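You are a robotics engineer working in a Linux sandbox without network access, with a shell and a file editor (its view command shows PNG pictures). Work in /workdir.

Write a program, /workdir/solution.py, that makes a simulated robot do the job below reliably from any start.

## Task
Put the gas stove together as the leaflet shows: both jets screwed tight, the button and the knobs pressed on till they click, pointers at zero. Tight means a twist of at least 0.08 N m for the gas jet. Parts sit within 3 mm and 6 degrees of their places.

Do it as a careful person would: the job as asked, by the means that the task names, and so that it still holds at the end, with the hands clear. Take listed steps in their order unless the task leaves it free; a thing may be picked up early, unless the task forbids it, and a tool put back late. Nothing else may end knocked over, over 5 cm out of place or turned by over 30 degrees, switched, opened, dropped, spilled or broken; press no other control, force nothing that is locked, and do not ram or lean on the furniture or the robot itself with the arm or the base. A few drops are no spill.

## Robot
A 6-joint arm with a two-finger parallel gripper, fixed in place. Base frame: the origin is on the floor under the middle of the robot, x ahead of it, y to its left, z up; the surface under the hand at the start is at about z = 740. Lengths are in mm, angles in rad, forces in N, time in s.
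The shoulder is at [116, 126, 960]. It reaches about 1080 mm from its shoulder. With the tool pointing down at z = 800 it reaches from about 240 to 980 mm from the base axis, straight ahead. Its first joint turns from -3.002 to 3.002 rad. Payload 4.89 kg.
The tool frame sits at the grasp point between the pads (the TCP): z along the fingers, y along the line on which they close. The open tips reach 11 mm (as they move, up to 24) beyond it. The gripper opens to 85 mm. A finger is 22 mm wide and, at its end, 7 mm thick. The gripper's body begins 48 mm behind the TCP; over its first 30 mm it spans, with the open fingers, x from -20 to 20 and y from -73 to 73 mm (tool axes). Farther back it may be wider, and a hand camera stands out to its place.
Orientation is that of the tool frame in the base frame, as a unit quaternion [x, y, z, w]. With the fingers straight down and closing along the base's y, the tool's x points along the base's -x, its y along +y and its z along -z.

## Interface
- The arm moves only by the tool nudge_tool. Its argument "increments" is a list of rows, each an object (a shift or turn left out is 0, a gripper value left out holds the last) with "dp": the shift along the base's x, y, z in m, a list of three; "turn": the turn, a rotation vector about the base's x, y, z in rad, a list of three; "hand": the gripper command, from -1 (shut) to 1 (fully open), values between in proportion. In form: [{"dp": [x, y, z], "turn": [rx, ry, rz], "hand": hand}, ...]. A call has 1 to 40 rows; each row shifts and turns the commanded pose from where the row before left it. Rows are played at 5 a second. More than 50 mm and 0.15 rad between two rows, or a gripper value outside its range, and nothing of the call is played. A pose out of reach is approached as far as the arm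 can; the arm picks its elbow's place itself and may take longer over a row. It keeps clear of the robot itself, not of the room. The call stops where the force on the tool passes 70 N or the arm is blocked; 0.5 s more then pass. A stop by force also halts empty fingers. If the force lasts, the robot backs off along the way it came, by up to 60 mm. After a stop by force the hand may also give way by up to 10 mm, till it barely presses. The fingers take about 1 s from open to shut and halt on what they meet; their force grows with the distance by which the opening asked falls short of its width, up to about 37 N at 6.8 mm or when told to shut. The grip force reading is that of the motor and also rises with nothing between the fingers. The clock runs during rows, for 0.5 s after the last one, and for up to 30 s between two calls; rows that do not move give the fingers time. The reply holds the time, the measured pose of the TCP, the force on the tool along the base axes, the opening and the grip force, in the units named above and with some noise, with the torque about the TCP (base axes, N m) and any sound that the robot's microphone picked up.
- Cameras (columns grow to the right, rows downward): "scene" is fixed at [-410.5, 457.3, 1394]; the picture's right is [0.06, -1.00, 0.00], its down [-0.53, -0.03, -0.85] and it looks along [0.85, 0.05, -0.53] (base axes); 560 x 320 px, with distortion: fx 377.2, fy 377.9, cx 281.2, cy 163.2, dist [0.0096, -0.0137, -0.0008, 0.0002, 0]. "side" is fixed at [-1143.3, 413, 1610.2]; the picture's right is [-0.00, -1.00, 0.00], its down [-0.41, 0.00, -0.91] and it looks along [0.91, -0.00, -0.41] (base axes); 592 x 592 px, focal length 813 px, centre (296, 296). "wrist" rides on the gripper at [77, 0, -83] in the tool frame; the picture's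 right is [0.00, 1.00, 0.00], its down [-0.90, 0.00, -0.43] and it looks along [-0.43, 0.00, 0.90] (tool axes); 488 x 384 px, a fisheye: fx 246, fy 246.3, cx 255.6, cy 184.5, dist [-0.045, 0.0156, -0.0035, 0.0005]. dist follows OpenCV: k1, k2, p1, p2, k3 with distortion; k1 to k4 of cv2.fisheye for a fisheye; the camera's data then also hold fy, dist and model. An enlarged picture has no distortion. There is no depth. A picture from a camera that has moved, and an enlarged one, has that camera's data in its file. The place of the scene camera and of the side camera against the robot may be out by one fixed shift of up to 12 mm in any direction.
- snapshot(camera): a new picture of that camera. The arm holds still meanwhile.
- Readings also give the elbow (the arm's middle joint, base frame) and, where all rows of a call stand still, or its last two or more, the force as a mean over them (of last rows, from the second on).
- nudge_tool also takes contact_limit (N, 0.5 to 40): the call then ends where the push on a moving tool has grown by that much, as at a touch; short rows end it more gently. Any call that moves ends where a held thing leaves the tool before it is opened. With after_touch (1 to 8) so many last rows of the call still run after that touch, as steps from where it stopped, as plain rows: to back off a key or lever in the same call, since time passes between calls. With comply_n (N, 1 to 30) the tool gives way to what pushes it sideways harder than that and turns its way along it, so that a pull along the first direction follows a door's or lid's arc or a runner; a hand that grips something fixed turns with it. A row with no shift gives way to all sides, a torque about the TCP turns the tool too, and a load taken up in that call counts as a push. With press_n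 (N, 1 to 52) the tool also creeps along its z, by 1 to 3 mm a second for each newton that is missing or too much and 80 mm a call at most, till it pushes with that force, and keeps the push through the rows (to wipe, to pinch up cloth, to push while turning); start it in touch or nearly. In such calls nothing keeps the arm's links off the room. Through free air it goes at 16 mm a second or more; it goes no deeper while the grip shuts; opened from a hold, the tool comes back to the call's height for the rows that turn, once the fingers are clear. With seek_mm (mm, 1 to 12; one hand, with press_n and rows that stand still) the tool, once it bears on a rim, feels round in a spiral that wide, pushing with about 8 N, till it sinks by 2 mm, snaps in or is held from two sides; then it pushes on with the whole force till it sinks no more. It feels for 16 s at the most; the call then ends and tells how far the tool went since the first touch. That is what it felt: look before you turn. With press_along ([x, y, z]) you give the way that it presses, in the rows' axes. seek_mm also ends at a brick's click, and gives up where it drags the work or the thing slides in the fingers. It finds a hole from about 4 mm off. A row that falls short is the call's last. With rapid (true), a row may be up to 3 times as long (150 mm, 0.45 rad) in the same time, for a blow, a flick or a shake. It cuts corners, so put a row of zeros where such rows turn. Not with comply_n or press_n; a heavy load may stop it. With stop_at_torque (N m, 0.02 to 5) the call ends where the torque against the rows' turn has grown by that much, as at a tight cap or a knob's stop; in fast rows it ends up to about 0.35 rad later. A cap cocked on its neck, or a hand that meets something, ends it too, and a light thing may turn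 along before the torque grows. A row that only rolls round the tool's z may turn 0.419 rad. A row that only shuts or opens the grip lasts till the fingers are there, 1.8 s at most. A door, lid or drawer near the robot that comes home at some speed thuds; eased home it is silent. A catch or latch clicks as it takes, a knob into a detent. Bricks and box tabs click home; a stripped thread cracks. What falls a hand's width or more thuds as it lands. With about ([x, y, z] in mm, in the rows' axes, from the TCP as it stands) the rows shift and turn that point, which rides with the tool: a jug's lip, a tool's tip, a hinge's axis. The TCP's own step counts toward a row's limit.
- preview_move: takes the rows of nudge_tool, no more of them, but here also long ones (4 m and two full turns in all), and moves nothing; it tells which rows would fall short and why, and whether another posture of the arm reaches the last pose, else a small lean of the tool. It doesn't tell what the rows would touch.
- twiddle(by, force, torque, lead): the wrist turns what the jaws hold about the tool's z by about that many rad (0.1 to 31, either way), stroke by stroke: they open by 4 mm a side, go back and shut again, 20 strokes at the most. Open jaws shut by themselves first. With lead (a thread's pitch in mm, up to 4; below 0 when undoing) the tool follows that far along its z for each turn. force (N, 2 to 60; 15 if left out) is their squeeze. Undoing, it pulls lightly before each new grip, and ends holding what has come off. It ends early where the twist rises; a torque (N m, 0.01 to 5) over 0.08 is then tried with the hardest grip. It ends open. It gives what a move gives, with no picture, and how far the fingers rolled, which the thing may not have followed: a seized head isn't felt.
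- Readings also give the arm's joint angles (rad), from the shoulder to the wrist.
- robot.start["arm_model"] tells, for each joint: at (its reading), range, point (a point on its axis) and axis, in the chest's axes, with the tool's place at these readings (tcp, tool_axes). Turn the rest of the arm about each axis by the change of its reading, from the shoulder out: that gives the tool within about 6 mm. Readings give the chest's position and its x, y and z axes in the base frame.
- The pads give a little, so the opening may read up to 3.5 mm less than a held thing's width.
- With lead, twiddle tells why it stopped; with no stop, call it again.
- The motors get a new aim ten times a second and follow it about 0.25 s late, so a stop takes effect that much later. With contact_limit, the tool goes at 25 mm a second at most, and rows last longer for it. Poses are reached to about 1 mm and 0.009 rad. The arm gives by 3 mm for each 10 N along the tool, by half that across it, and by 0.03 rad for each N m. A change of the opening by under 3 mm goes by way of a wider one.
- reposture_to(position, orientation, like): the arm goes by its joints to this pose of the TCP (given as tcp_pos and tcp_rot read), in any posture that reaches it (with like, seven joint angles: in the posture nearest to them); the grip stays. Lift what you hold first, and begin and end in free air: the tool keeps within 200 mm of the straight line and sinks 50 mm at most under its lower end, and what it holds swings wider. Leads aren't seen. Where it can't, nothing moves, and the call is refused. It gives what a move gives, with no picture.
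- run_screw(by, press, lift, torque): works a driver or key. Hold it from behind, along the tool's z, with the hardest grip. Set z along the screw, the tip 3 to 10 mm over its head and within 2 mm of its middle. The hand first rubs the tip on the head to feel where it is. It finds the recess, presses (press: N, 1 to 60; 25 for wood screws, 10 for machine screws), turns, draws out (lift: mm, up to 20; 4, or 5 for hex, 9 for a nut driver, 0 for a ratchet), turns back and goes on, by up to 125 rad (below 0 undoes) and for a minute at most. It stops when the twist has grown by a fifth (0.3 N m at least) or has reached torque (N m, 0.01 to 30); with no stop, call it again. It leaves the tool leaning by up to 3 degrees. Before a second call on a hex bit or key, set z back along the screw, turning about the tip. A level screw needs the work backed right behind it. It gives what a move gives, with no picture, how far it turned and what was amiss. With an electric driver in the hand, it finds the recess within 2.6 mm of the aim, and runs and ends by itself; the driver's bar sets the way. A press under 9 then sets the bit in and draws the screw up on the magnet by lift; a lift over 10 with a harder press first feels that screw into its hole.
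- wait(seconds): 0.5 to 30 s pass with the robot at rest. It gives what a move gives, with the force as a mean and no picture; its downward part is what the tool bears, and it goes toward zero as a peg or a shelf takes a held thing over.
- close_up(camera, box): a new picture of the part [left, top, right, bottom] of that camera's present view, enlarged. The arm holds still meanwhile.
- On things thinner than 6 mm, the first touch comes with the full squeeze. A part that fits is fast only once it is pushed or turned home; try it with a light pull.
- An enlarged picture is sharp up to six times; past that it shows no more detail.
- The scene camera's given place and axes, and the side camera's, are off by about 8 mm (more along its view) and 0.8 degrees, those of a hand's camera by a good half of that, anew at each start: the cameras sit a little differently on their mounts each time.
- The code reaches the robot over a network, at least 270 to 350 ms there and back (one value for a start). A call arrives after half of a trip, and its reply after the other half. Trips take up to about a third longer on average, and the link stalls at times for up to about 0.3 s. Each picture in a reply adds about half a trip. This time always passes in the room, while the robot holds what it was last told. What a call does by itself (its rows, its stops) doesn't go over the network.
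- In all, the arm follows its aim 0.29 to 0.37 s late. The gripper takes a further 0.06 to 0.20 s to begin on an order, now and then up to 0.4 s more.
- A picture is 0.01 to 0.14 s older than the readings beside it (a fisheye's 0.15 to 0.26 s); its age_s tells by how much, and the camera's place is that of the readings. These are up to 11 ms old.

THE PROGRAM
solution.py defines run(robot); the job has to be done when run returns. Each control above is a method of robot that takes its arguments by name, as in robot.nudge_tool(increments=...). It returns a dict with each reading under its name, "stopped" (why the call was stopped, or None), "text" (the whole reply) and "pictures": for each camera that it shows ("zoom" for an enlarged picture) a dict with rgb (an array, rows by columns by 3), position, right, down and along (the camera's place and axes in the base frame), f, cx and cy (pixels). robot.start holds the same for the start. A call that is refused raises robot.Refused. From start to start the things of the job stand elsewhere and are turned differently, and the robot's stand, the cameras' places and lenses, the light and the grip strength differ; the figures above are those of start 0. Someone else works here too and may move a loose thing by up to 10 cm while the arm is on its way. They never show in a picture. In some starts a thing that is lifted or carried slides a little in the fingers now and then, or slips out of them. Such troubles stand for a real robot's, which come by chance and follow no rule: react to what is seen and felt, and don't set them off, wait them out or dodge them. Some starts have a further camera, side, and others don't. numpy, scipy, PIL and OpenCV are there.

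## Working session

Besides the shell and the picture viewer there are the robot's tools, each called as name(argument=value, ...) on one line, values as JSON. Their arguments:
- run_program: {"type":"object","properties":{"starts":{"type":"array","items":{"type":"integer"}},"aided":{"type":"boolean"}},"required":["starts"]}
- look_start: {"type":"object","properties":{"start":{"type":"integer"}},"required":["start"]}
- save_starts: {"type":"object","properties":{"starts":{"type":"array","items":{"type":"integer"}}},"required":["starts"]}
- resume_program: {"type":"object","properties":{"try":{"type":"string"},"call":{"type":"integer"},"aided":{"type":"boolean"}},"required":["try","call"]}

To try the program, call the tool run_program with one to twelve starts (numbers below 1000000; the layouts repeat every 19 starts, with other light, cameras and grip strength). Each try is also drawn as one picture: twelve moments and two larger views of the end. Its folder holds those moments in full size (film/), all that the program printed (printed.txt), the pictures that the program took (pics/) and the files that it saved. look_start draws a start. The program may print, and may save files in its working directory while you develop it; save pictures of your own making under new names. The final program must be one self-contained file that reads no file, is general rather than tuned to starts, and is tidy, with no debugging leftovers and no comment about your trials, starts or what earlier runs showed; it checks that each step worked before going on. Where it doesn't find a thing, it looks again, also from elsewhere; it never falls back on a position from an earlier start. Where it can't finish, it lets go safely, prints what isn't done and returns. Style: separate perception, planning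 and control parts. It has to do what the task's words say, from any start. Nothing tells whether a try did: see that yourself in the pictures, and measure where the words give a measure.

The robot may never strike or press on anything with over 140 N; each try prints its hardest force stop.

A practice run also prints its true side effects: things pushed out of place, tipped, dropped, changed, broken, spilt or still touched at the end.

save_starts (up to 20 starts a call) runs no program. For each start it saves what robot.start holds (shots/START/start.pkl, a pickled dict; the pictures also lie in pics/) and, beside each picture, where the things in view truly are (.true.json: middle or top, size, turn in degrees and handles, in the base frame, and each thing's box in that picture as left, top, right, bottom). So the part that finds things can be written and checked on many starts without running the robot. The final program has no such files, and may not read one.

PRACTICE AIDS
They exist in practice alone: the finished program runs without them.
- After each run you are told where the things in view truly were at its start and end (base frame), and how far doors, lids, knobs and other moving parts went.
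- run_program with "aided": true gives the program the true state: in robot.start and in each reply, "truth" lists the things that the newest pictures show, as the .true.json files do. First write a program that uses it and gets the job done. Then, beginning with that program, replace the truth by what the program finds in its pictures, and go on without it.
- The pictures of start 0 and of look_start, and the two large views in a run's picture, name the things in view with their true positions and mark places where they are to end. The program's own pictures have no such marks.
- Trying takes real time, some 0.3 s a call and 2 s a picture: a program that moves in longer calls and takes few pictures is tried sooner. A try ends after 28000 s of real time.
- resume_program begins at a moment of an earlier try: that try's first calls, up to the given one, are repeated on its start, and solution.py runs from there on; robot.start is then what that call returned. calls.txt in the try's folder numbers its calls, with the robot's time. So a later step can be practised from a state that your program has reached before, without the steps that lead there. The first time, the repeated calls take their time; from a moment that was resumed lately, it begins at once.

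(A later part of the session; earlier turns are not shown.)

```bash
cd /workdir; wc -l src/*.py; cat src/p4_find.py
```

```text
    64 src/p0_head.py
    88 src/p1_shapes.py
   105 src/p2_kit.py
    50 src/p2b_solid.py
   177 src/p3_view.py
   419 src/p4_find.py
   133 src/p4b_fallen.py
   458 src/p5_plan.py
   139 src/p6_ctrl.py
   533 src/p7_job.py
  2166 total


def ramp(values, low, high):
    return np.clip((values - low) / (high - low), 0, 1)


def colour(rgb, name):
    """How well each pixel has that colour, from 0 to 1."""
    red, green, blue = rgb[..., 0], rgb[..., 1], rgb[..., 2]
    if name == "red":
        return ramp((red - np.maximum(green, blue)) / (red + 10), 0.3, 0.45)
    if name == "yellow":
        return ramp((np.minimum(red, 1.3 * green) - blue) / (red + 10), 0.2, 0.45)
    grey = 1 - ramp(np.ptp(rgb, axis=-1) / (rgb.max(-1) + 10), 0.2, 0.4)
    if name == "dark":
        light = rgb.mean(-1)
        return grey * (1 - ramp(light / np.percentile(light, 65), 0.45, 0.85))
    return grey


def correlate(image, kernel):
    return cv2.filter2D(image, -1, kernel.astype(np.float32), borderType=cv2.BORDER_CONSTANT)


class Plan:
    """A level grid of 2 * half mm round a frame, onto which views are laid as seen from above."""

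    def __init__(self, frame, half, step):
        self.frame, self.step = frame, step
        self.count = 8 * np.ceil(np.array(half) / (4 * step)).astype(int)

    def local(self, columns, rows):
        return (np.stack([columns, rows], -1) - (self.count - 1) / 2) * self.step

    def point(self, columns, rows, height=0.0):
        flat = self.local(columns, rows)
        return apply(self.frame, np.concatenate([flat, 0 * flat[..., :1] + height], -1))

    def points(self):
        return self.point(*np.meshgrid(*map(np.arange, self.count)))

    def offsets(self, span):
        """The x and y of a kernel's cells."""
        cells = int(span / self.step)
        return np.stack(np.meshgrid(*[np.arange(-cells, cells + 1) * self.step] * 2), -1)

    def lay(self, view, height=0.0):
        """The view's colours at that height, and how well it shows each cell."""
        points = self.point(*np.meshgrid(*[np.arange(1.5, n, 4) for n in self.count]), height)
        pixels = view.project(points)
        across, down = np.moveaxis(view.slopes(points), -1, 0)
        past_fingers = (down < 0.12) | ((abs(across) < 0.25) & (down < 0.5))
        towards = view.place - points
        weight = (view.inside(pixels, 8) & past_fingers & (np.hypot(across, down) < 1.4)) \
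            * (view.focal[0] * towards[..., 2] / (towards ** 2).sum(-1)) ** 2
        size = tuple(map(int, self.count))
        return sample(view.rgb, cv2.resize(pixels, size)), cv2.resize(weight.astype(np.float32), size)

    def merge(self, views, height=0.0):
        """The mean colours and edge field of the views at that height."""
        colours, edges, weights = (np.zeros((*self.count[::-1], n), np.float32) for n in (3, 2, 1))
        for view in views:
            rgb, weight = self.lay(view, height)
            x, y, width, length = cv2.boundingRect((weight > 0).astype(np.uint8))
            if width:
                shown = np.s_[y:y + length, x:x + width]
                rgb, weight = rgb[shown], weight[shown][..., None]
                colours[shown] += rgb * weight
                edges[shown] += edge_field(rgb, 0.6) * weight
                weights[shown] += weight
        return colours / (weights + 1e-3), edges / (weights + 1e-3)

    def best_oblong(self, image, half, flank, yaws):
        """For each cell, how well the image shows an oblong there and nothing beside it, and its yaw."""
        offsets = self.offsets(np.hypot(*half) + flank)
        best, best_yaw = np.full(image.shape, -1.0), np.zeros(image.shape)
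        for yaw in yaws:
            beyond = (abs(offsets @ turn(z=yaw)[:2, :2]) - half).max(-1)
            within, beside = beyond < 0, (beyond > flank / 4) & (beyond < flank)
            marks = correlate(image, within / within.sum() - 0.6 * beside / beside.sum())
            best_yaw[marks > best] = yaw
            best = np.maximum(best, marks)
        return best, best_yaw

    def peaks(self, marks, spacing, count):
        """The best cells of a map, each with its mark, place and index."""
        marks, found = marks.astype(np.float32), []
        for _ in range(count):
            row, column = np.unravel_index(marks.argmax(), marks.shape)
            found.append((marks[row, column], self.point(column, row), (row, column)))
            cv2.circle(marks, (int(column), int(row)), int(spacing / self.step), -9, -1)
        return found


# ---------------------------------------------------------------- the stove and the camera's mount

def spot_stove(view, plan):
    """The mark and rough pose of the blue top's middle; its front and back are not told apart."""
    pixels = view.project(plan.points())
    rgb, shown = sample(view.rgb, pixels), view.inside(pixels)
    shown &= rgb.max(-1) > 12
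    if not shown.any():
        return 0.0, plan.frame
    tint = np.log((rgb[..., 2] + 5) / (rgb[..., 0] + 5))
    tint = (tint - np.median(tint[shown])) * shown
    blue = ramp(tint / max(0.7, blur(tint, 40 / plan.step).max()), 0.5, 0.85)
    marks, yaws = plan.best_oblong(blue, STOVE_HALF, 30, np.radians(np.arange(0, 180, 3)))
    mark, place, cell = plan.peaks(marks, 1, 1)[0]
    return mark, shift(*place) @ turn(z=yaw_of(plan.frame) + yaws[cell])


def find_specks(view, frame):
    """Where the view shows the enamel's white specks on the level of that frame."""
    plan = Plan(frame, (200, 130), 0.5)
    rgb, weight = plan.lay(view)
    soft = blur(rgb, 2)
    enamel = ((soft[..., 2] - soft[..., 0] > 0.18 * soft[..., 2] + 3) & (weight > 0)).astype(np.uint8)
    enamel = cv2.erode(cv2.morphologyEx(enamel, cv2.MORPH_CLOSE, np.ones((7, 7))), np.ones((13, 13)),
                       borderValue=0) > 0
    if not enamel.any():
        return np.zeros((0, 3))
    light = rgb[..., 0] + rgb[..., 1]
    spot = blur(light, 1.1) - blur(light, 2.8)
    least = max(4, 7.5 * np.median(abs(spot[enamel])))
    y, x = np.nonzero((spot == cv2.dilate(spot, np.ones((7, 7)))) & (spot > least) & enamel)
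    top = 4 * spot[y, x] + 1e-6
    left, right, above, below = spot[y, x - 1], spot[y, x + 1], spot[y - 1, x], spot[y + 1, x]
    return plan.point(x + (right - left) / (top - 2 * left - 2 * right),
                      y + (below - above) / (top - 2 * above - 2 * below))


def pair_up(first, second, reach, tolerance):
    """Indices of the points that agree on the likeliest shift between two sets."""
    shifts = (first[:, None, :2] - second[None, :, :2]).reshape(-1, 2)
    shifts = shifts[np.hypot(*shifts.T) < reach]
    if len(shifts) == 0:
        return np.zeros((2, 0), int)
    votes = cKDTree(shifts).query_ball_point(shifts, tolerance, return_length=True)
    gaps, partners = cKDTree(second[:, :2]).query(first[:, :2] - shifts[votes.argmax()])
    return np.array([np.nonzero(gaps < tolerance)[0], partners[gaps < tolerance]])


def fit_mount(pictures, tools):
    """The camera's stated pose on the hand, and by how much its stated places differ from the readings."""
    cameras = [View(picture).pose for picture in pictures]
    rows = np.vstack([np.c_[tool[:3, :3], np.eye(3)] for tool in tools] + [np.eye(6)[3:] * 0.05])
    gaps = np.hstack([camera[:3, 3] - tool[:3, 3] for camera, tool in zip(cameras, tools)] + [np.zeros(3)])
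    solution = np.linalg.lstsq(rows, gaps, rcond=None)[0]
    mount = shift(*solution[:3])
    turns = [tool[:3, :3].T @ camera[:3, :3] for camera, tool in zip(cameras, tools)]
    mount[:3, :3] = Rotation.from_matrix(turns).mean().as_matrix()
    return mount, solution[3:]


def calibrate(views, frame):
    """The error of the camera's mount that makes all views agree on the specks.

    Gives that error, the specks' places and how far the views still disagree (None if too few agree).
    """
    rays = [apply(inverse(view.pose), find_specks(view, frame)) for view in views]

    def land(guess):
        cameras = [view.pose @ shift(*guess[:3]) @ turn(*guess[3:6]) for view in views]
        turned = [ray @ camera[:3, :3].T for ray, camera in zip(rays, cameras)]
        return [camera[:3, 3] + ray * (guess[6] - camera[2, 3]) / ray[:, 2:]
                for ray, camera in zip(turned, cameras)]

    def match(guess, reach, tolerance):
        specks = land(guess)
        found = [(a, b, *pair_up(specks[a], specks[b], reach, tolerance))
                 for a, b in combinations(range(len(views)), 2)]
        return [pairs for pairs in found if len(pairs[2]) > 15]

    def misfit(guess, matches):
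        specks = land(guess)
        return np.vstack([specks[a][i] - specks[b][j] for a, b, i, j in matches])[:, :2].ravel()

    guesses = [np.r_[0, 0, depth, 0, 0, 0, frame[2, 3]] for depth in (0, -12, 12, -24, 24)]
    guess = max(guesses, key=lambda guess: sum(len(pairs[2]) for pairs in match(guess, 25, 1.2)))
    for reach, tolerance in ((25, 1.2), (6, 0.9), (2, 0.7)):
        matches = match(guess, reach, tolerance)
        if len(matches) < len(views):
            return None
        guess = least_squares(misfit, guess, args=(matches,), loss="soft_l1", f_scale=0.3, x_scale="jac").x
    specks = np.vstack(land(guess))
    groups = cKDTree(specks).query_ball_point(specks, 0.8)
    specks = np.array([specks[group].mean(0) for k, group in enumerate(groups) if k == min(group)])
    return shift(*guess[:3]) @ turn(*guess[3:6]), specks, misfit(guess, matches).std()


def fit_stove(views, middle):
    """The bare stove's exact pose from the rough pose of its middle, and the fit's quality."""
    fit = EdgeFit(STOVE_SHAPE, views[:1])
    poses = [middle @ turn(z=half + yaw) @ inverse(STOVE_MIDDLE)
             for half in (0, np.pi) for yaw in np.radians(np.arange(-9, 9.1, 1))]
    pose = fit.search(poses, lattice(24, 1.5, *np.eye(3)[:2]), 1.0)
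    fit = EdgeFit(STOVE_SHAPE, views)
    pose = fit.refine(fit.refine(pose, np.eye(4), (0, 1, 5), 2.5), np.eye(4), (0, 1, 5))
    return pose, fit.quality(pose)


def follow_stove(view, stove, specks, reach):
    """The stove's pose within reach of the given one, by its specks (known in its frame), or None."""
    seen = apply(inverse(stove), find_specks(view, stove @ STOVE_MIDDLE))
    tries = [pair_up(apply(turn(z=yaw), seen), specks, reach, 0.8) for yaw in np.arange(-reach, reach + 1, 2) / 250]
    i, j = max(tries, key=lambda pairs: pairs.shape[1])
    if len(i) < max(13, len(seen) / 6):
        return None
    if np.linalg.norm((specks[j] - seen[i]).mean(0)) < 0.5 and np.std(specks[j] - seen[i]) < 0.4:
        return stove
    change = least_squares(lambda c: (apply(shift(*c[:2]) @ turn(z=c[2]), specks[j]) - seen[i]).ravel(),
                           np.zeros(3), loss="soft_l1").x
    return stove @ shift(*change[:2]) @ turn(z=change[2])


# ---------------------------------------------------------------- the table and what stands on it

def find_leaflet(views, table):
    """The leaflet's frame (on its foot line, y towards its back), half width and run per rise, or None."""
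    sift = cv2.SIFT_create(700)
    marks = []
    for view in views:
        keys, codes = sift.detectAndCompute(cv2.cvtColor(view.picture["rgb"], cv2.COLOR_RGB2GRAY), None)
        if len(keys) > 5:
            marks.append((view.place, view.rays(np.array([key.pt for key in keys])), codes))
    cloud = [np.zeros((0, 3))]
    for (a, rays_a, codes_a), (b, rays_b, codes_b) in combinations(marks, 2):
        pairs = [(best.queryIdx, best.trainIdx) for best, second in cv2.BFMatcher().knnMatch(codes_a, codes_b, 2)
                 if best.distance < 0.8 * second.distance]
        if pairs and np.linalg.norm(b - a) > 100:
            first, second = rays_a[[i for i, _ in pairs]], rays_b[[j for _, j in pairs]]
            normal = np.cross(first, second)
            depth = (np.cross(b - a, second) * normal).sum(1) / ((normal ** 2).sum(1) + 1e-9)
            meet = (abs(unit(normal) @ (b - a)) < 4) & (depth > 200) & (depth < 900)
            cloud.append((a + first * depth[:, None])[meet])
    cloud = apply(inverse(table), np.vstack(cloud))
    cloud = cloud[(cloud[:, 2] > 15) & (cloud[:, 2] < 330) & (np.hypot(*cloud[:, :2].T) < 480)]
    if len(cloud) < 30:
        return None
    best = np.zeros(len(cloud), bool)
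    for a, b, c in cloud[np.random.default_rng(0).integers(len(cloud), size=(3000, 3))]:
        normal = unit(np.cross(b - a, c - a))
        near = abs((cloud - a) @ normal) < 4
        if 0.15 < abs(normal[2]) < 0.75 and near.sum() > best.sum():
            best = near
    if best.sum() < 25:
        return None
    sheet = cloud[best]
    middle = sheet.mean(0)
    normal = np.linalg.svd(sheet - middle, full_matrices=False)[2][2]
    normal *= np.sign(normal[2])
    run = normal[2] / np.hypot(*normal[:2])
    frame = shift(*middle[:2]) @ turn(z=np.arctan2(normal[0], -normal[1])) @ shift(y=-run * middle[2])
    low, high = np.percentile(apply(inverse(frame), sheet)[:, 0], (1, 99))
    return table @ frame @ shift((low + high) / 2), (high - low) / 2 + 25, run


def find_rims(views, table):
    """The table's left, right and near edge, each as outward normal and its distance from the origin."""
    plan = Plan(table, (720, 720), 3)
    field = plan.merge(views)[1]
    cells = plan.local(*np.meshgrid(*map(np.arange, plan.count)))

    def strongest(yaw):
        normal = outward(np.array(yaw))[:2]
        out, beside = cells @ normal, cells @ [-normal[1], normal[0]]
        band = (out > 230) & (out < 700) & (abs(beside) < 270)
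        marks = np.bincount((out[band] / 3).astype(int), field[band] @ doubled(normal)) / 180
        return marks.max(), yaw, 3 * marks.argmax() + 1.5

    sides = np.pi * np.array([0.5, 1, 1.5])
    rims = max(([strongest(yaw + side) for side in sides] for yaw in np.radians(np.arange(-35, 35, 0.7))),
               key=lambda rims: sum(rim[0] for rim in rims))
    normals = [table[:3, :3] @ outward(np.array(yaw)) for _, yaw, _ in rims]
    return [(normal, normal @ table[:3, 3] + (distance if mark > 0.2 else 700))
            for normal, (mark, _, distance) in zip(normals, rims)]


def table_colour(views, table, is_free):
    plan = Plan(table @ shift(-100), (200, 420), 5)
    rgb = plan.merge(views)[0]
    return np.median(rgb[is_free(plan.points()) & (rgb[..., 0] > 0)], axis=0)


def round_marks(plan, kind, rgb, field):
    """For each cell, how much the top of a round part of that kind seems to lie there."""
    _, inner, name = kind.face
    offsets = plan.offsets(kind.radius + 12)
    radius = np.linalg.norm(offsets, axis=-1)
    rims = sum(np.exp(-(radius - r) ** 2 / 2) / r for r in (kind.radius - 0.3, inner) if r)
    kernel = doubled(unit(offsets)) * (rims / rims.sum())[..., None]
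    marks = sum(correlate(field[..., k].copy(), kernel[..., k]) for k in range(2))
    top = (radius < kind.radius - 1) & (radius >= inner)
    around = (radius > kind.radius + 6) & (radius < kind.radius + 12)
    top, around = top / top.sum(), around / around.sum()
    if name == "dark":
        darker = ramp(correlate(np.log(rgb.mean(-1) + 5), around - top), 0.05, 0.45)
        return marks + 0.6 * darker * correlate(colour(rgb, "grey"), top)
    return marks + 0.6 * correlate(colour(rgb, name), top if name == "grey" else top - around)


def bar_kind(guess, views, pose):
    """The kind of the bar at that pose: a lower one has a gap in its upper edge. The guess if no view shows it."""
    total = 0.0
    for view in views:
        x, y, z = unit(apply(inverse(pose), view.place) - 86.5 * UP)
        spots = [[(along + k, 0, height) for k in (-1, 0, 1)] for height in (92.5, 80.5) for along in (0, -11, 11)]
        pixels = view.project(apply(pose, spots))
        if view.inside(pixels).all() and abs(y) > max(0.25, 1.3 * abs(x)):
            light = np.log(sample(view.rgb, pixels).mean((1, 2)) + 5).reshape(2, 3)
            gaps = light[:, 0] - light[:, 1:].mean(1)
            total += (gaps[0] - gaps[1]) * view.scale(pose[:3, 3]) ** 2
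    return BARS[int(total < 0)] if total else guess


def fit_standing(kind, views, guess, span, turns=None):
    """The pose of a part that stands upright near the guess, and the fit's quality."""
    if turns is None:
        turns = np.arange(-4, 5) if kind in BARS else {JET: range(0, 60, 5), KNOB: range(0, 180, 5)}.get(kind, [0])
    fit = EdgeFit(kind.shape, views)
    along = guess[:3, 0] * (2.5 if kind in BARS else 1)
    pose = fit.search([guess @ turn(z=yaw) for yaw in np.radians(turns)], lattice(span, 0.8, along, guess[:3, 1]), 0.4)
    pose = fit.refine(pose, np.eye(4), (0, 1, 5) if len(turns) > 1 else (0, 1))
    if kind is KNOB:
        ends = [[(0, side * (BLADE + k), 26) for k in range(-3, 4)] for side in (-1, 1)]
        white = sum(sample(view.rgb, view.project(apply(pose, ends)))[..., 1].mean(1) for view in views)
        pose = pose @ turn(z=np.pi * (white[1] > white[0]))
    return pose, fit.quality(pose)


def best_views(views, point, count):
    """The views that show that point largest and clear of the fingers."""
    showing = [view for view in views if view.inside(view.project(point), 12) and view.slopes(point)[1] < 0.12]
    return sorted(showing, key=lambda view: np.linalg.norm(view.place - point) / view.focal[0])[:count]


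def find_bars(views, table, is_free):
    """Marks and parts for the bars that may stand in the wooden racks."""
    plan = Plan(table @ shift(-50), (430, 700), 3)
    light = table_colour(views, table, is_free).mean()
    black = 1 - ramp(plan.merge(views, BAR_IN_RACK + 90)[0].mean(-1) / light, 0.35, 0.7)
    wood = cv2.blur(colour(plan.merge(views, 25)[0], "yellow"), (17, 17))
    marks, yaws = plan.best_oblong(black, np.array([74, 4]), 16, np.radians(np.arange(0, 180, 3)))
    found = []
    for mark, place, cell in plan.peaks(marks * (wood > 0.2) * is_free(plan.points()), 25, 10):
        guess = shift(*place + BAR_IN_RACK * UP) @ turn(z=yaw_of(table) + yaws[cell])
        if mark > 0.2 and all(gap_to(part, place) > 12 for _, part in found):
            near = best_views(views, place + 90 * UP, 4)
            pose, quality = fit_standing(LOWER_BAR, near, guess, 12)
            if quality > 0.35:
                found.append((1.5 + quality, Part(bar_kind(LOWER_BAR, near, pose), pose)))
    return found


def gap_to(part, point):
    """How far a point lies beside a part, seen from above."""
    along, across, _ = apply(inverse(part.pose), point)
    return np.hypot(max(0, abs(along) - part.kind.half_length), across) - part.kind.radius


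def find_parts(views, table, is_free, wanted, known):
    """The loose parts that stand on the table; those that were known and have not moved stay the same.

    wanted lists their kinds, and is_free tells where they may be.
    """
    plan = Plan(table @ shift(-50), (430, 700), 1.5)
    free = is_free(plan.points())
    found = find_bars(views, table, is_free) if set(wanted) & set(BARS) else []
    for height in sorted({kind.face[0] for kind in wanted if kind.face}):
        rgb, field = plan.merge(views, height)
        for kind in {kind for kind in wanted if kind.face and kind.face[0] == height}:
            marks = round_marks(plan, kind, rgb, field) * free
            found += [(mark, Part(kind, shift(*place))) for mark, place, _ in plan.peaks(marks, 15, 5) if mark > 0.75]
    found += [(mark + 2, old) for (mark, part), old in product(found, known)
              if old.kind in (part.kind, LOOKALIKE.get(part.kind)) and np.linalg.norm(part.middle - old.middle) < 7]
    parts, left = [], list(wanted)
    for _, part in sorted(found, key=lambda entry: -entry[0]):
        kind = part.kind if part.kind in left else LOOKALIKE.get(part.kind)
        apart = [min(gap_to(other, part.pose[:3, 3]), gap_to(part, other.pose[:3, 3])) for other in parts]
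        if kind in left and min(apart, default=99) > 12:
            left.remove(kind)
            parts.append(part if kind is part.kind else Part(kind, part.pose))
    return parts


def fit_held(kind, view, tool, expected):
    """The pose of the part in the fingers, given the pose expected there, and the fit's quality."""
    fit = EdgeFit(kind.shape, [view])
    expected, grip = tool @ expected, tool @ shift(z=18)
    if kind is DISH:
        swings = [turn(roll, pitch) for roll in np.arange(-0.4, 0.41, 0.04) for pitch in np.arange(-0.2, 0.21, 0.05)]
        pose = fit.search([grip @ swing @ inverse(grip) @ expected for swing in swings],
                          lattice(4, 1, tool[:3, 0], tool[:3, 2]), 0.8)
        pose = fit.refine(fit.refine(pose, tool, range(5), 2.5), tool, range(5))
        return inverse(tool) @ pose, fit.quality(pose)
    still = fit.refine(expected, tool, (0, 1))
    slid = fit.search([grip @ turn(y=pitch) @ inverse(grip) @ still for pitch in np.arange(-0.4, 0.41, 0.04)],
                      lattice(9, 0.6, tool[:3, 0], tool[:3, 2]), 0.3)
    slid = fit.refine(slid, tool, (0, 1, 2, 4))
    pose = slid if fit.quality(slid) > fit.quality(still) + 0.08 else still
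    return inverse(tool) @ pose, fit.quality(pose)


def fit_lean(view, home):
    """How far the beam of a bar that stands in its sockets leans aside (in base axes), and the fit's quality."""
    fit = EdgeFit(LOWER_BAR.shape, [view])
    pose = fit.search([home @ turn(x=lean) for lean in np.arange(-0.13, 0.131, 0.004)], np.zeros((1, 3)), 0.3)
    return apply(pose, 86.5 * UP) - apply(home, 86.5 * UP), fit.quality(pose)


def fit_seated(kind, views, home):
    """The pose of a part that stands in or over its home, and the fit's quality."""
    fit = EdgeFit(SOLIDS[kind].shape if kind in BARS else kind.shape, views)
    turns = [turn(z=yaw) for yaw in np.radians(range(0, 60, 5) if kind is JET else [0])]
    if kind in BARS:
        turns = [turn(x=lean) for lean in np.arange(-0.12, 0.121, 0.015)]
    pose = fit.search([home @ one for one in turns], np.arange(-2, kind.lead + 2, 0.3)[:, None] * UP, 0.5)
    pose = fit.refine(pose, np.eye(4), (0, 1) if len(views) == 1 else range(6), 2.5 if kind in BARS else 1.2)
    return pose, fit.quality(pose)
```

```bash
cd /workdir; cat /tmp/k2.py; cat dev/lib.py; cat dev/ed.py; cat dev/build.sh; cat dev/w.py; cat dev/tail.py; cat dev/ev.py; ls runs | tail -20
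```

```text
exec(open('/workdir/dev/lib.py').read())
for st in (19,20,21,22,23,24,36):
    run='028_start%d'%st; L=log(run); n=notes(run,'take_stock')[0]; eye=n['eye']
    ps=[pic(list(L[c][2]['pictures'].values())[0]) for c in range(1,22) if L[c][2].get('pictures')][:12]
    x,y,z=(n['stove']@STOVE_MIDDLE)[:3,3]; table=shift(x,y,z-46)@turn(z=np.arctan2(y,x))
    W=World(None,table,n['stove']); g=table_colour([View(p) for p in ps],table,W.is_free); W.leaflet,W.rims=n['leaflet'],n['rims']
    views=[View(p,eye[2],eye[1],g.mean()/g) for p in ps]
    plan = Plan(table @ shift(-50), (430, 700), 3); top=plan.merge(views, BAR_IN_RACK + 90)[0]
    black = 1 - ramp(top.mean(-1) / g.mean(), 0.35, 0.7)
    wood = cv2.blur(colour(plan.merge(views, 25)[0], "yellow"), (17, 17))
    marks, yaws = plan.best_oblong(black, np.array([74, 4]), 16, np.radians(np.arange(0, 180, 3))); r=[]
    for k,q in n['loose']:
        if 'bar' in k:
            c,rw=np.int32((apply(inverse(plan.frame),q[:3,3])[:2]/3+(plan.count-1)/2).round()); r.append('%.2f/%.2f'%(marks[rw-1:rw+2,c-1:c+2].max(),wood[rw,c]))
    print(st,r,[round(float(m),2) for m,_,_ in plan.peaks(marks*(wood>.2)*W.is_free(plan.points()),25,14)])
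    if st==23: cv2.imwrite('pics/a.png',np.hstack([np.rot90(x)for x in (np.uint8(top.clip(0,255))[...,::-1],cv2.cvtColor(np.uint8(255*(marks*(wood>.2)).clip(0,1)),cv2.COLOR_GRAY2BGR))]))
import sys,pickle,json,time,glob,os; sys.path[:0]=['/workdir/dev','/workdir']
for f in sorted(glob.glob('/workdir/src/p*.py')): exec(compile(open(f).read(),f,'exec'))
from mont import mont
np.set_printoptions(suppress=True,linewidth=200)
def draw(view,shape,pose,zoom=1,col=(0,255,0),im=None):
    f=EdgeFit.__new__(EdgeFit); f.shape=shape
    if im is None: im=cv2.resize((255*(view.rgb/255)**.7).astype(np.uint8)[...,::-1],None,fx=zoom,fy=zoom,interpolation=cv2.INTER_CUBIC)
    _,px,n=f.visible(pose,view)
    for p in (px+.5)*zoom-.5: cv2.circle(im,tuple(int(round(v*16)) for v in p),16,col,-1,cv2.LINE_AA,4)
    return im
def log(run):
    d=glob.glob(f'/workdir/runs/{run}')[0]; out=[]
    with open(d+'/log.pkl','rb') as f:
        while True:
            try: out.append(pickle.load(f))
            except EOFError: break
    files={}
    for j in sorted(glob.glob(d+'/pics/*.json'),key=lambda f:int(f.split('/')[-1].split('_')[0])):
        if 'true' not in j: files.setdefault(j.split('_')[-1][:-5],[]).append(j[:-5]+'.png')
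    n={c:0 for c in files}
    for name,k,r in out:
        for c,p in r.get('pictures',{}).items():
            p['file']=files[c][n[c]] if c in n and n[c]<len(files[c]) else None; n[c]=n.get(c,0)+1; files.setdefault(c,[])
    return out
def pic(p):
    p=dict(p); p['rgb']=cv2.imread(p['file'])[...,::-1].copy(); return p

def notes(run,tag=None):
    out=[]
    with open(f'/workdir/runs/{run}/notes.pkl','rb') as f:
        while True:
            try: out.append(pickle.load(f))
            except EOFError: return [n for n in out if tag in (None,n['tag'])]
KINDS={k.name:k for k,_ in STEPS}
def eye_of(run):
    n=notes(run,'take_stock')
    if n: return n[0]['eye']
    st=run.split('start')[1]
    return state_of(st)['eye']
def state_of(st):
    f=sorted(glob.glob(f'/workdir/dev/cache_st_*_start{st}.pkl'))
    return pickle.load(open(f[-1],'rb')) if f else notes(f'016_start{st}','take_stock')[0]
def view_at(L,c,eye): return View(pic(list(L[c][2]['pictures'].values())[0]),eye[2],eye[1])
def held_pairs(run):
    L=log(run); eye=eye_of(run); out=[]; first=None
    for n in notes(run,'view_of_held'):
        n['view']=view_at(L,n['call'],eye); n['truth']=L[n['call']][2].get('truth'); n['kind']=KINDS[n['kind']]
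        if 'hand' in L[n['call']-1][1].get('increments',[{}])[0] and L[n['call']-1][1]['increments'][0]['hand']==-1: first=n
        else: out.append((first,n))
    return out
def world_from(n,run):
    L=log(run); w=n['world']; W=World(Reach(L[0][2]),w['table'],w['stove'],w['leaflet'],w['rims'],w['racks'],[Part(KINDS[k],p,True,s) for k,p,s in w['loose']],[(KINDS[k],p) for k,p in w['seated']])
    return W,[view_at(L,c,w['eye']) for c in n['calls']]
def paint(kind,views,pose):
    f=SolidFit(kind,views); ims=[]
    for v in views:
        im=(255*(v.rgb/255)**.7).astype(np.uint8)[...,::-1].copy()
        for p in f.visible(pose,v)[1]: cv2.circle(im,tuple(int(round(x*16)) for x in p),20,(0,255,0),-1,cv2.LINE_AA,4)
        ims.append(im)
    return ims
def sub(f,a,b):
    f='/workdir/src/'+f if not f.startswith(('/','dev')) else f
    s=open(f).read(); assert s.count(a)>=1,(f,a); open(f,'w').write(s.replace(a,b))
def between(f,a,b,new):
    f='/workdir/src/'+f
    s=open(f).read(); i=s.index(a); j=s.index(b,i) if b else len(s); open(f,'w').write(s[:i]+new+s[j:])
#!/bin/sh
# build.sh [extra files]: joins the sources into solution.py
cd /workdir; cat src/p*.py "$@" > solution.py; python3 -c "import ast;ast.parse(open('solution.py').read())"; wc -l solution.py
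_WATCH=2400


# ---- practice only: logs every call
import pickle as _pk, time as _tm, traceback as _tb, builtins as _bi
_N=[0,0.0]; _T0=[_tm.time()]
class _Log:
    def __init__(s, robot):
        s._r=robot; s._f=open('log.pkl','wb'); s.start=robot.start; s.Refused=robot.Refused; s._put('start',{},robot.start)
    def _put(s,name,k,r):
        q=dict(r); q['pictures']={c:{a:b for a,b in p.items() if a!='rgb'} for c,p in r.get('pictures',{}).items()}
        _pk.dump((name,k,q),s._f); s._f.flush(); _N[1]=r.get('time',_N[1])
    def __getattr__(s,name):
        def f(**k):
            if _tm.time()-_T0[0]>globals().get('_WATCH',1500): raise SystemExit
            r=getattr(s._r,name)(**k); _N[0]+=1; s._put(name,k,r)
            if r.get('pictures'): _P.append(_N[0]); _truth[0]=r.get('truth')
            if r.get('stopped') or 'heard' in r or name=='twiddle' or 'press_n' in k:
                print('     ',name,{a:b for a,b in k.items() if a not in('increments','press_along')},'z',r['tcp_pos'][2],'F',r['wrist_force'],'w',r['width'],'|',(r.get('stopped') or '')[:70],'|',r.get('heard',''))
            return r
        return f
_out=[None]
def print(*a):
    _bi.print(f'[{_N[0]} {_N[1]:.0f}s]',*a,file=_out[0],flush=True)
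def _s(v):
    if isinstance(v,Kind): return v.name
    if isinstance(v,Part): return f'{v.kind.name}@{_s(v.pose)}'
    if isinstance(v,np.ndarray) and v.shape==(4,4):
        u=v if v[2,2]>0 else v@DOWN
        return '(%.1f %.1f %.1f y%.1f t%.1f)'%(*v[:3,3],np.degrees(yaw_of(u)),np.degrees(tilt_of(u)))
    if isinstance(v,np.ndarray) and v.shape==(3,): return '%.0f,%.0f'%tuple(v[:2])
    if isinstance(v,(float,np.floating)): return '%.2f'%v
    if isinstance(v,(tuple,list)) and len(v)<20: return '['+' '.join(filter(None,map(_s,v)))+']'
    if isinstance(v,(bool,int,str,np.bool_,type(None))): return str(v)
    return ''
def _trace(owner,name,args=True,extra=None,before=False):
    g=globals(); f=getattr(owner,name,None) if owner else g.get(name)
    if f is None: return
    def w(*a,**k):
        if before: print('==',name,' '.join(filter(None,map(_s,a))))
        r=f(*a,**k)
        if not before: print(' ',name,' '.join(filter(None,map(_s,a))) if args else '','->',_s(r),extra(*a) if extra else '')
        return r
    setattr(owner,name,w) if owner else g.__setitem__(name,w)
_trace(Job,'put_on',before=True); _trace(Job,'overview',before=True)
_trace(Job,'take_stock',False,lambda j,*a:'%d parts, strays %s'%(len(j.world.loose),_s([p for p in j.world.loose if p.stray]))); _trace(Job,'study_stove',False,lambda j,*a:_s(j.world.stove)+' err '+_s(j.eye.error))
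_trace(Job,'take',False,lambda j,*a:'w %.1f tool %s'%(j.arm.width,_s(j.arm.pose)))
_trace(Job,'insert',False,lambda j,h,*a:'feet '+str(j.feet(h).round(1).tolist()[:1+(j.part.kind in BARS)]))
_trace(Job,'set_down',before=True); _trace(Job,'is_home',False)
_trace(World,'odd_spots',False)
_truth=[None]
def _tr(kind,at):
    ts=[t for t in _truth[0] or [] if kind.name in t['name']]
    if not ts: return 'no truth'
    t=min(ts,key=lambda t:np.linalg.norm(np.array(t['centre'])-at)); return 'TRUE d%s t%s'%((at-t['centre']).round().astype(int).tolist(),t.get('tilt'))
_ff=fit_fallen
def fit_fallen(kind,views,places,guess,vac):
    t=_tm.process_time(); p,q=_ff(kind,views,places,guess,vac); m=kind.middle(p)
    print('  fallen',kind.name,'near',places.mean(0).round().astype(int).tolist(),'->',m.round().astype(int).tolist(),'t%.0f q%.2f'%(np.degrees(tilt_of(p)),q),_tr(kind,m),'%.0fs'%(_tm.process_time()-t))
    _note('fallen',kind=kind.name,spot=places.mean(0),guess=guess,pose=p,q=q,truth=_truth[0],calls=_P[-3:],world=_pw[0]()); return p,q
_pw=[None]; _P=[]
_ji=Job.__init__
def _init(j,r):
    _ji(j,r); w=j.world
    _pw[0]=lambda:dict(table=w.table,stove=w.stove,leaflet=w.leaflet,rims=w.rims,racks=w.racks,seated=[(k.name,p) for k,p in w.seated],loose=[(p.kind.name,p.pose,p.stray) for p in w.loose],eye=(j.eye.mount,j.eye.bias,j.eye.error))
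Job.__init__=_init
for _n in ('seat','click'): _trace(Job,_n,False,lambda j,h,*a:'over %.1f'%j.height_over(h))
for _n in ('fit_held','fit_seated','fit_lean','fit_standing'): _trace(None,_n)
_nf=[None]
def _note(tag,**k):
    if _nf[0] is None: _nf[0]=open('notes.pkl','wb')
    _pk.dump(dict(tag=tag,call=_N[0],**k),_nf[0]); _nf[0].flush()
def _noting(owner,name,data):
    f=getattr(owner,name,None)
    if f is None: return
    def w(j,*a,**k):
        r=f(j,*a,**k); _note(name,**data(j,*a)); return r
    setattr(owner,name,w)
_noting(Job,'view_of_held',lambda j:dict(kind=j.part.kind.name,tool=j.arm.pose,held=j.held,width=j.arm.width))
_noting(Job,'take_stock',lambda j,*a:dict(eye=(j.eye.mount,j.eye.bias,j.eye.error),stove=j.world.stove,specks=j.specks,leaflet=j.world.leaflet,rims=j.world.rims,loose=[(p.kind.name,p.pose) for p in j.world.loose],seated=len(j.world.seated)))
_noting(Job,'put_on',lambda j,k,p:dict(kind=k.name,home=j.world.home(k,p)))
_al=Arm.align
def _align(a):
    g=a.aim; n=_N[0]; m0=inverse(g)@a.pose; _al(a); m=inverse(g)@a.pose
    _note('align',n=_N[0]-n,before=m0,after=m)
Arm.align=_align
_run=run
def run(robot):
    _out[0]=open('out.txt','w'); _T0[0]=_tm.time()
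    try: _run(_Log(robot))
    except SystemExit: print('WATCHDOG')
    except Exception: print(_tb.format_exc()); _bi.print('CRASH')
# ev.py RUN...: the unusual events of runs, each with the step that it belongs to
import sys,re
skip=re.compile(r"fit_|take ->|insert ->|take_stock|study_stove ->|== (recover|overview|put_on|set_down)|\{'(contact_limit|press_n)|torque asked|-> True|has slipped out|ended early|does not go home")
for r in sys.argv[1:]:
    out=[]; m=''; last=None
    for l in open(f'/workdir/runs/{r}/out.txt'):
        l=re.sub(' +',' ',l.strip()); g=re.search(r'== put_on ([a-z ]+) ',l)
        if g: m=g.group(1)
        if skip.search(l) and not re.search('thud|left the tool|blocked|limit at',l.replace('ended early: stopped','')[:200]) or 'ended early' in l: continue
        l=re.sub(r'nudge_tool.*stopped in row \d+: ','',l); l=re.sub(r'; the commanded[^|]*','',l); l=re.sub(r' \d+s\]',']',l)
        l=l.replace('the ','').replace(m,'~') if m else l
        out.append((f'<{m}> ' if m!=last else '')+l[:90]); last=m
    print('##',r,' '.join(out)[:900])
022_start11
023_start1
023_start11
023_start2
023_start9
024_start11
024_start15
025_start11
026_start11
026_start15
027_start15
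027_start9
028_start19
028_start20
028_start21
028_start22
028_start23
028_start24
028_start35
028_start36
```

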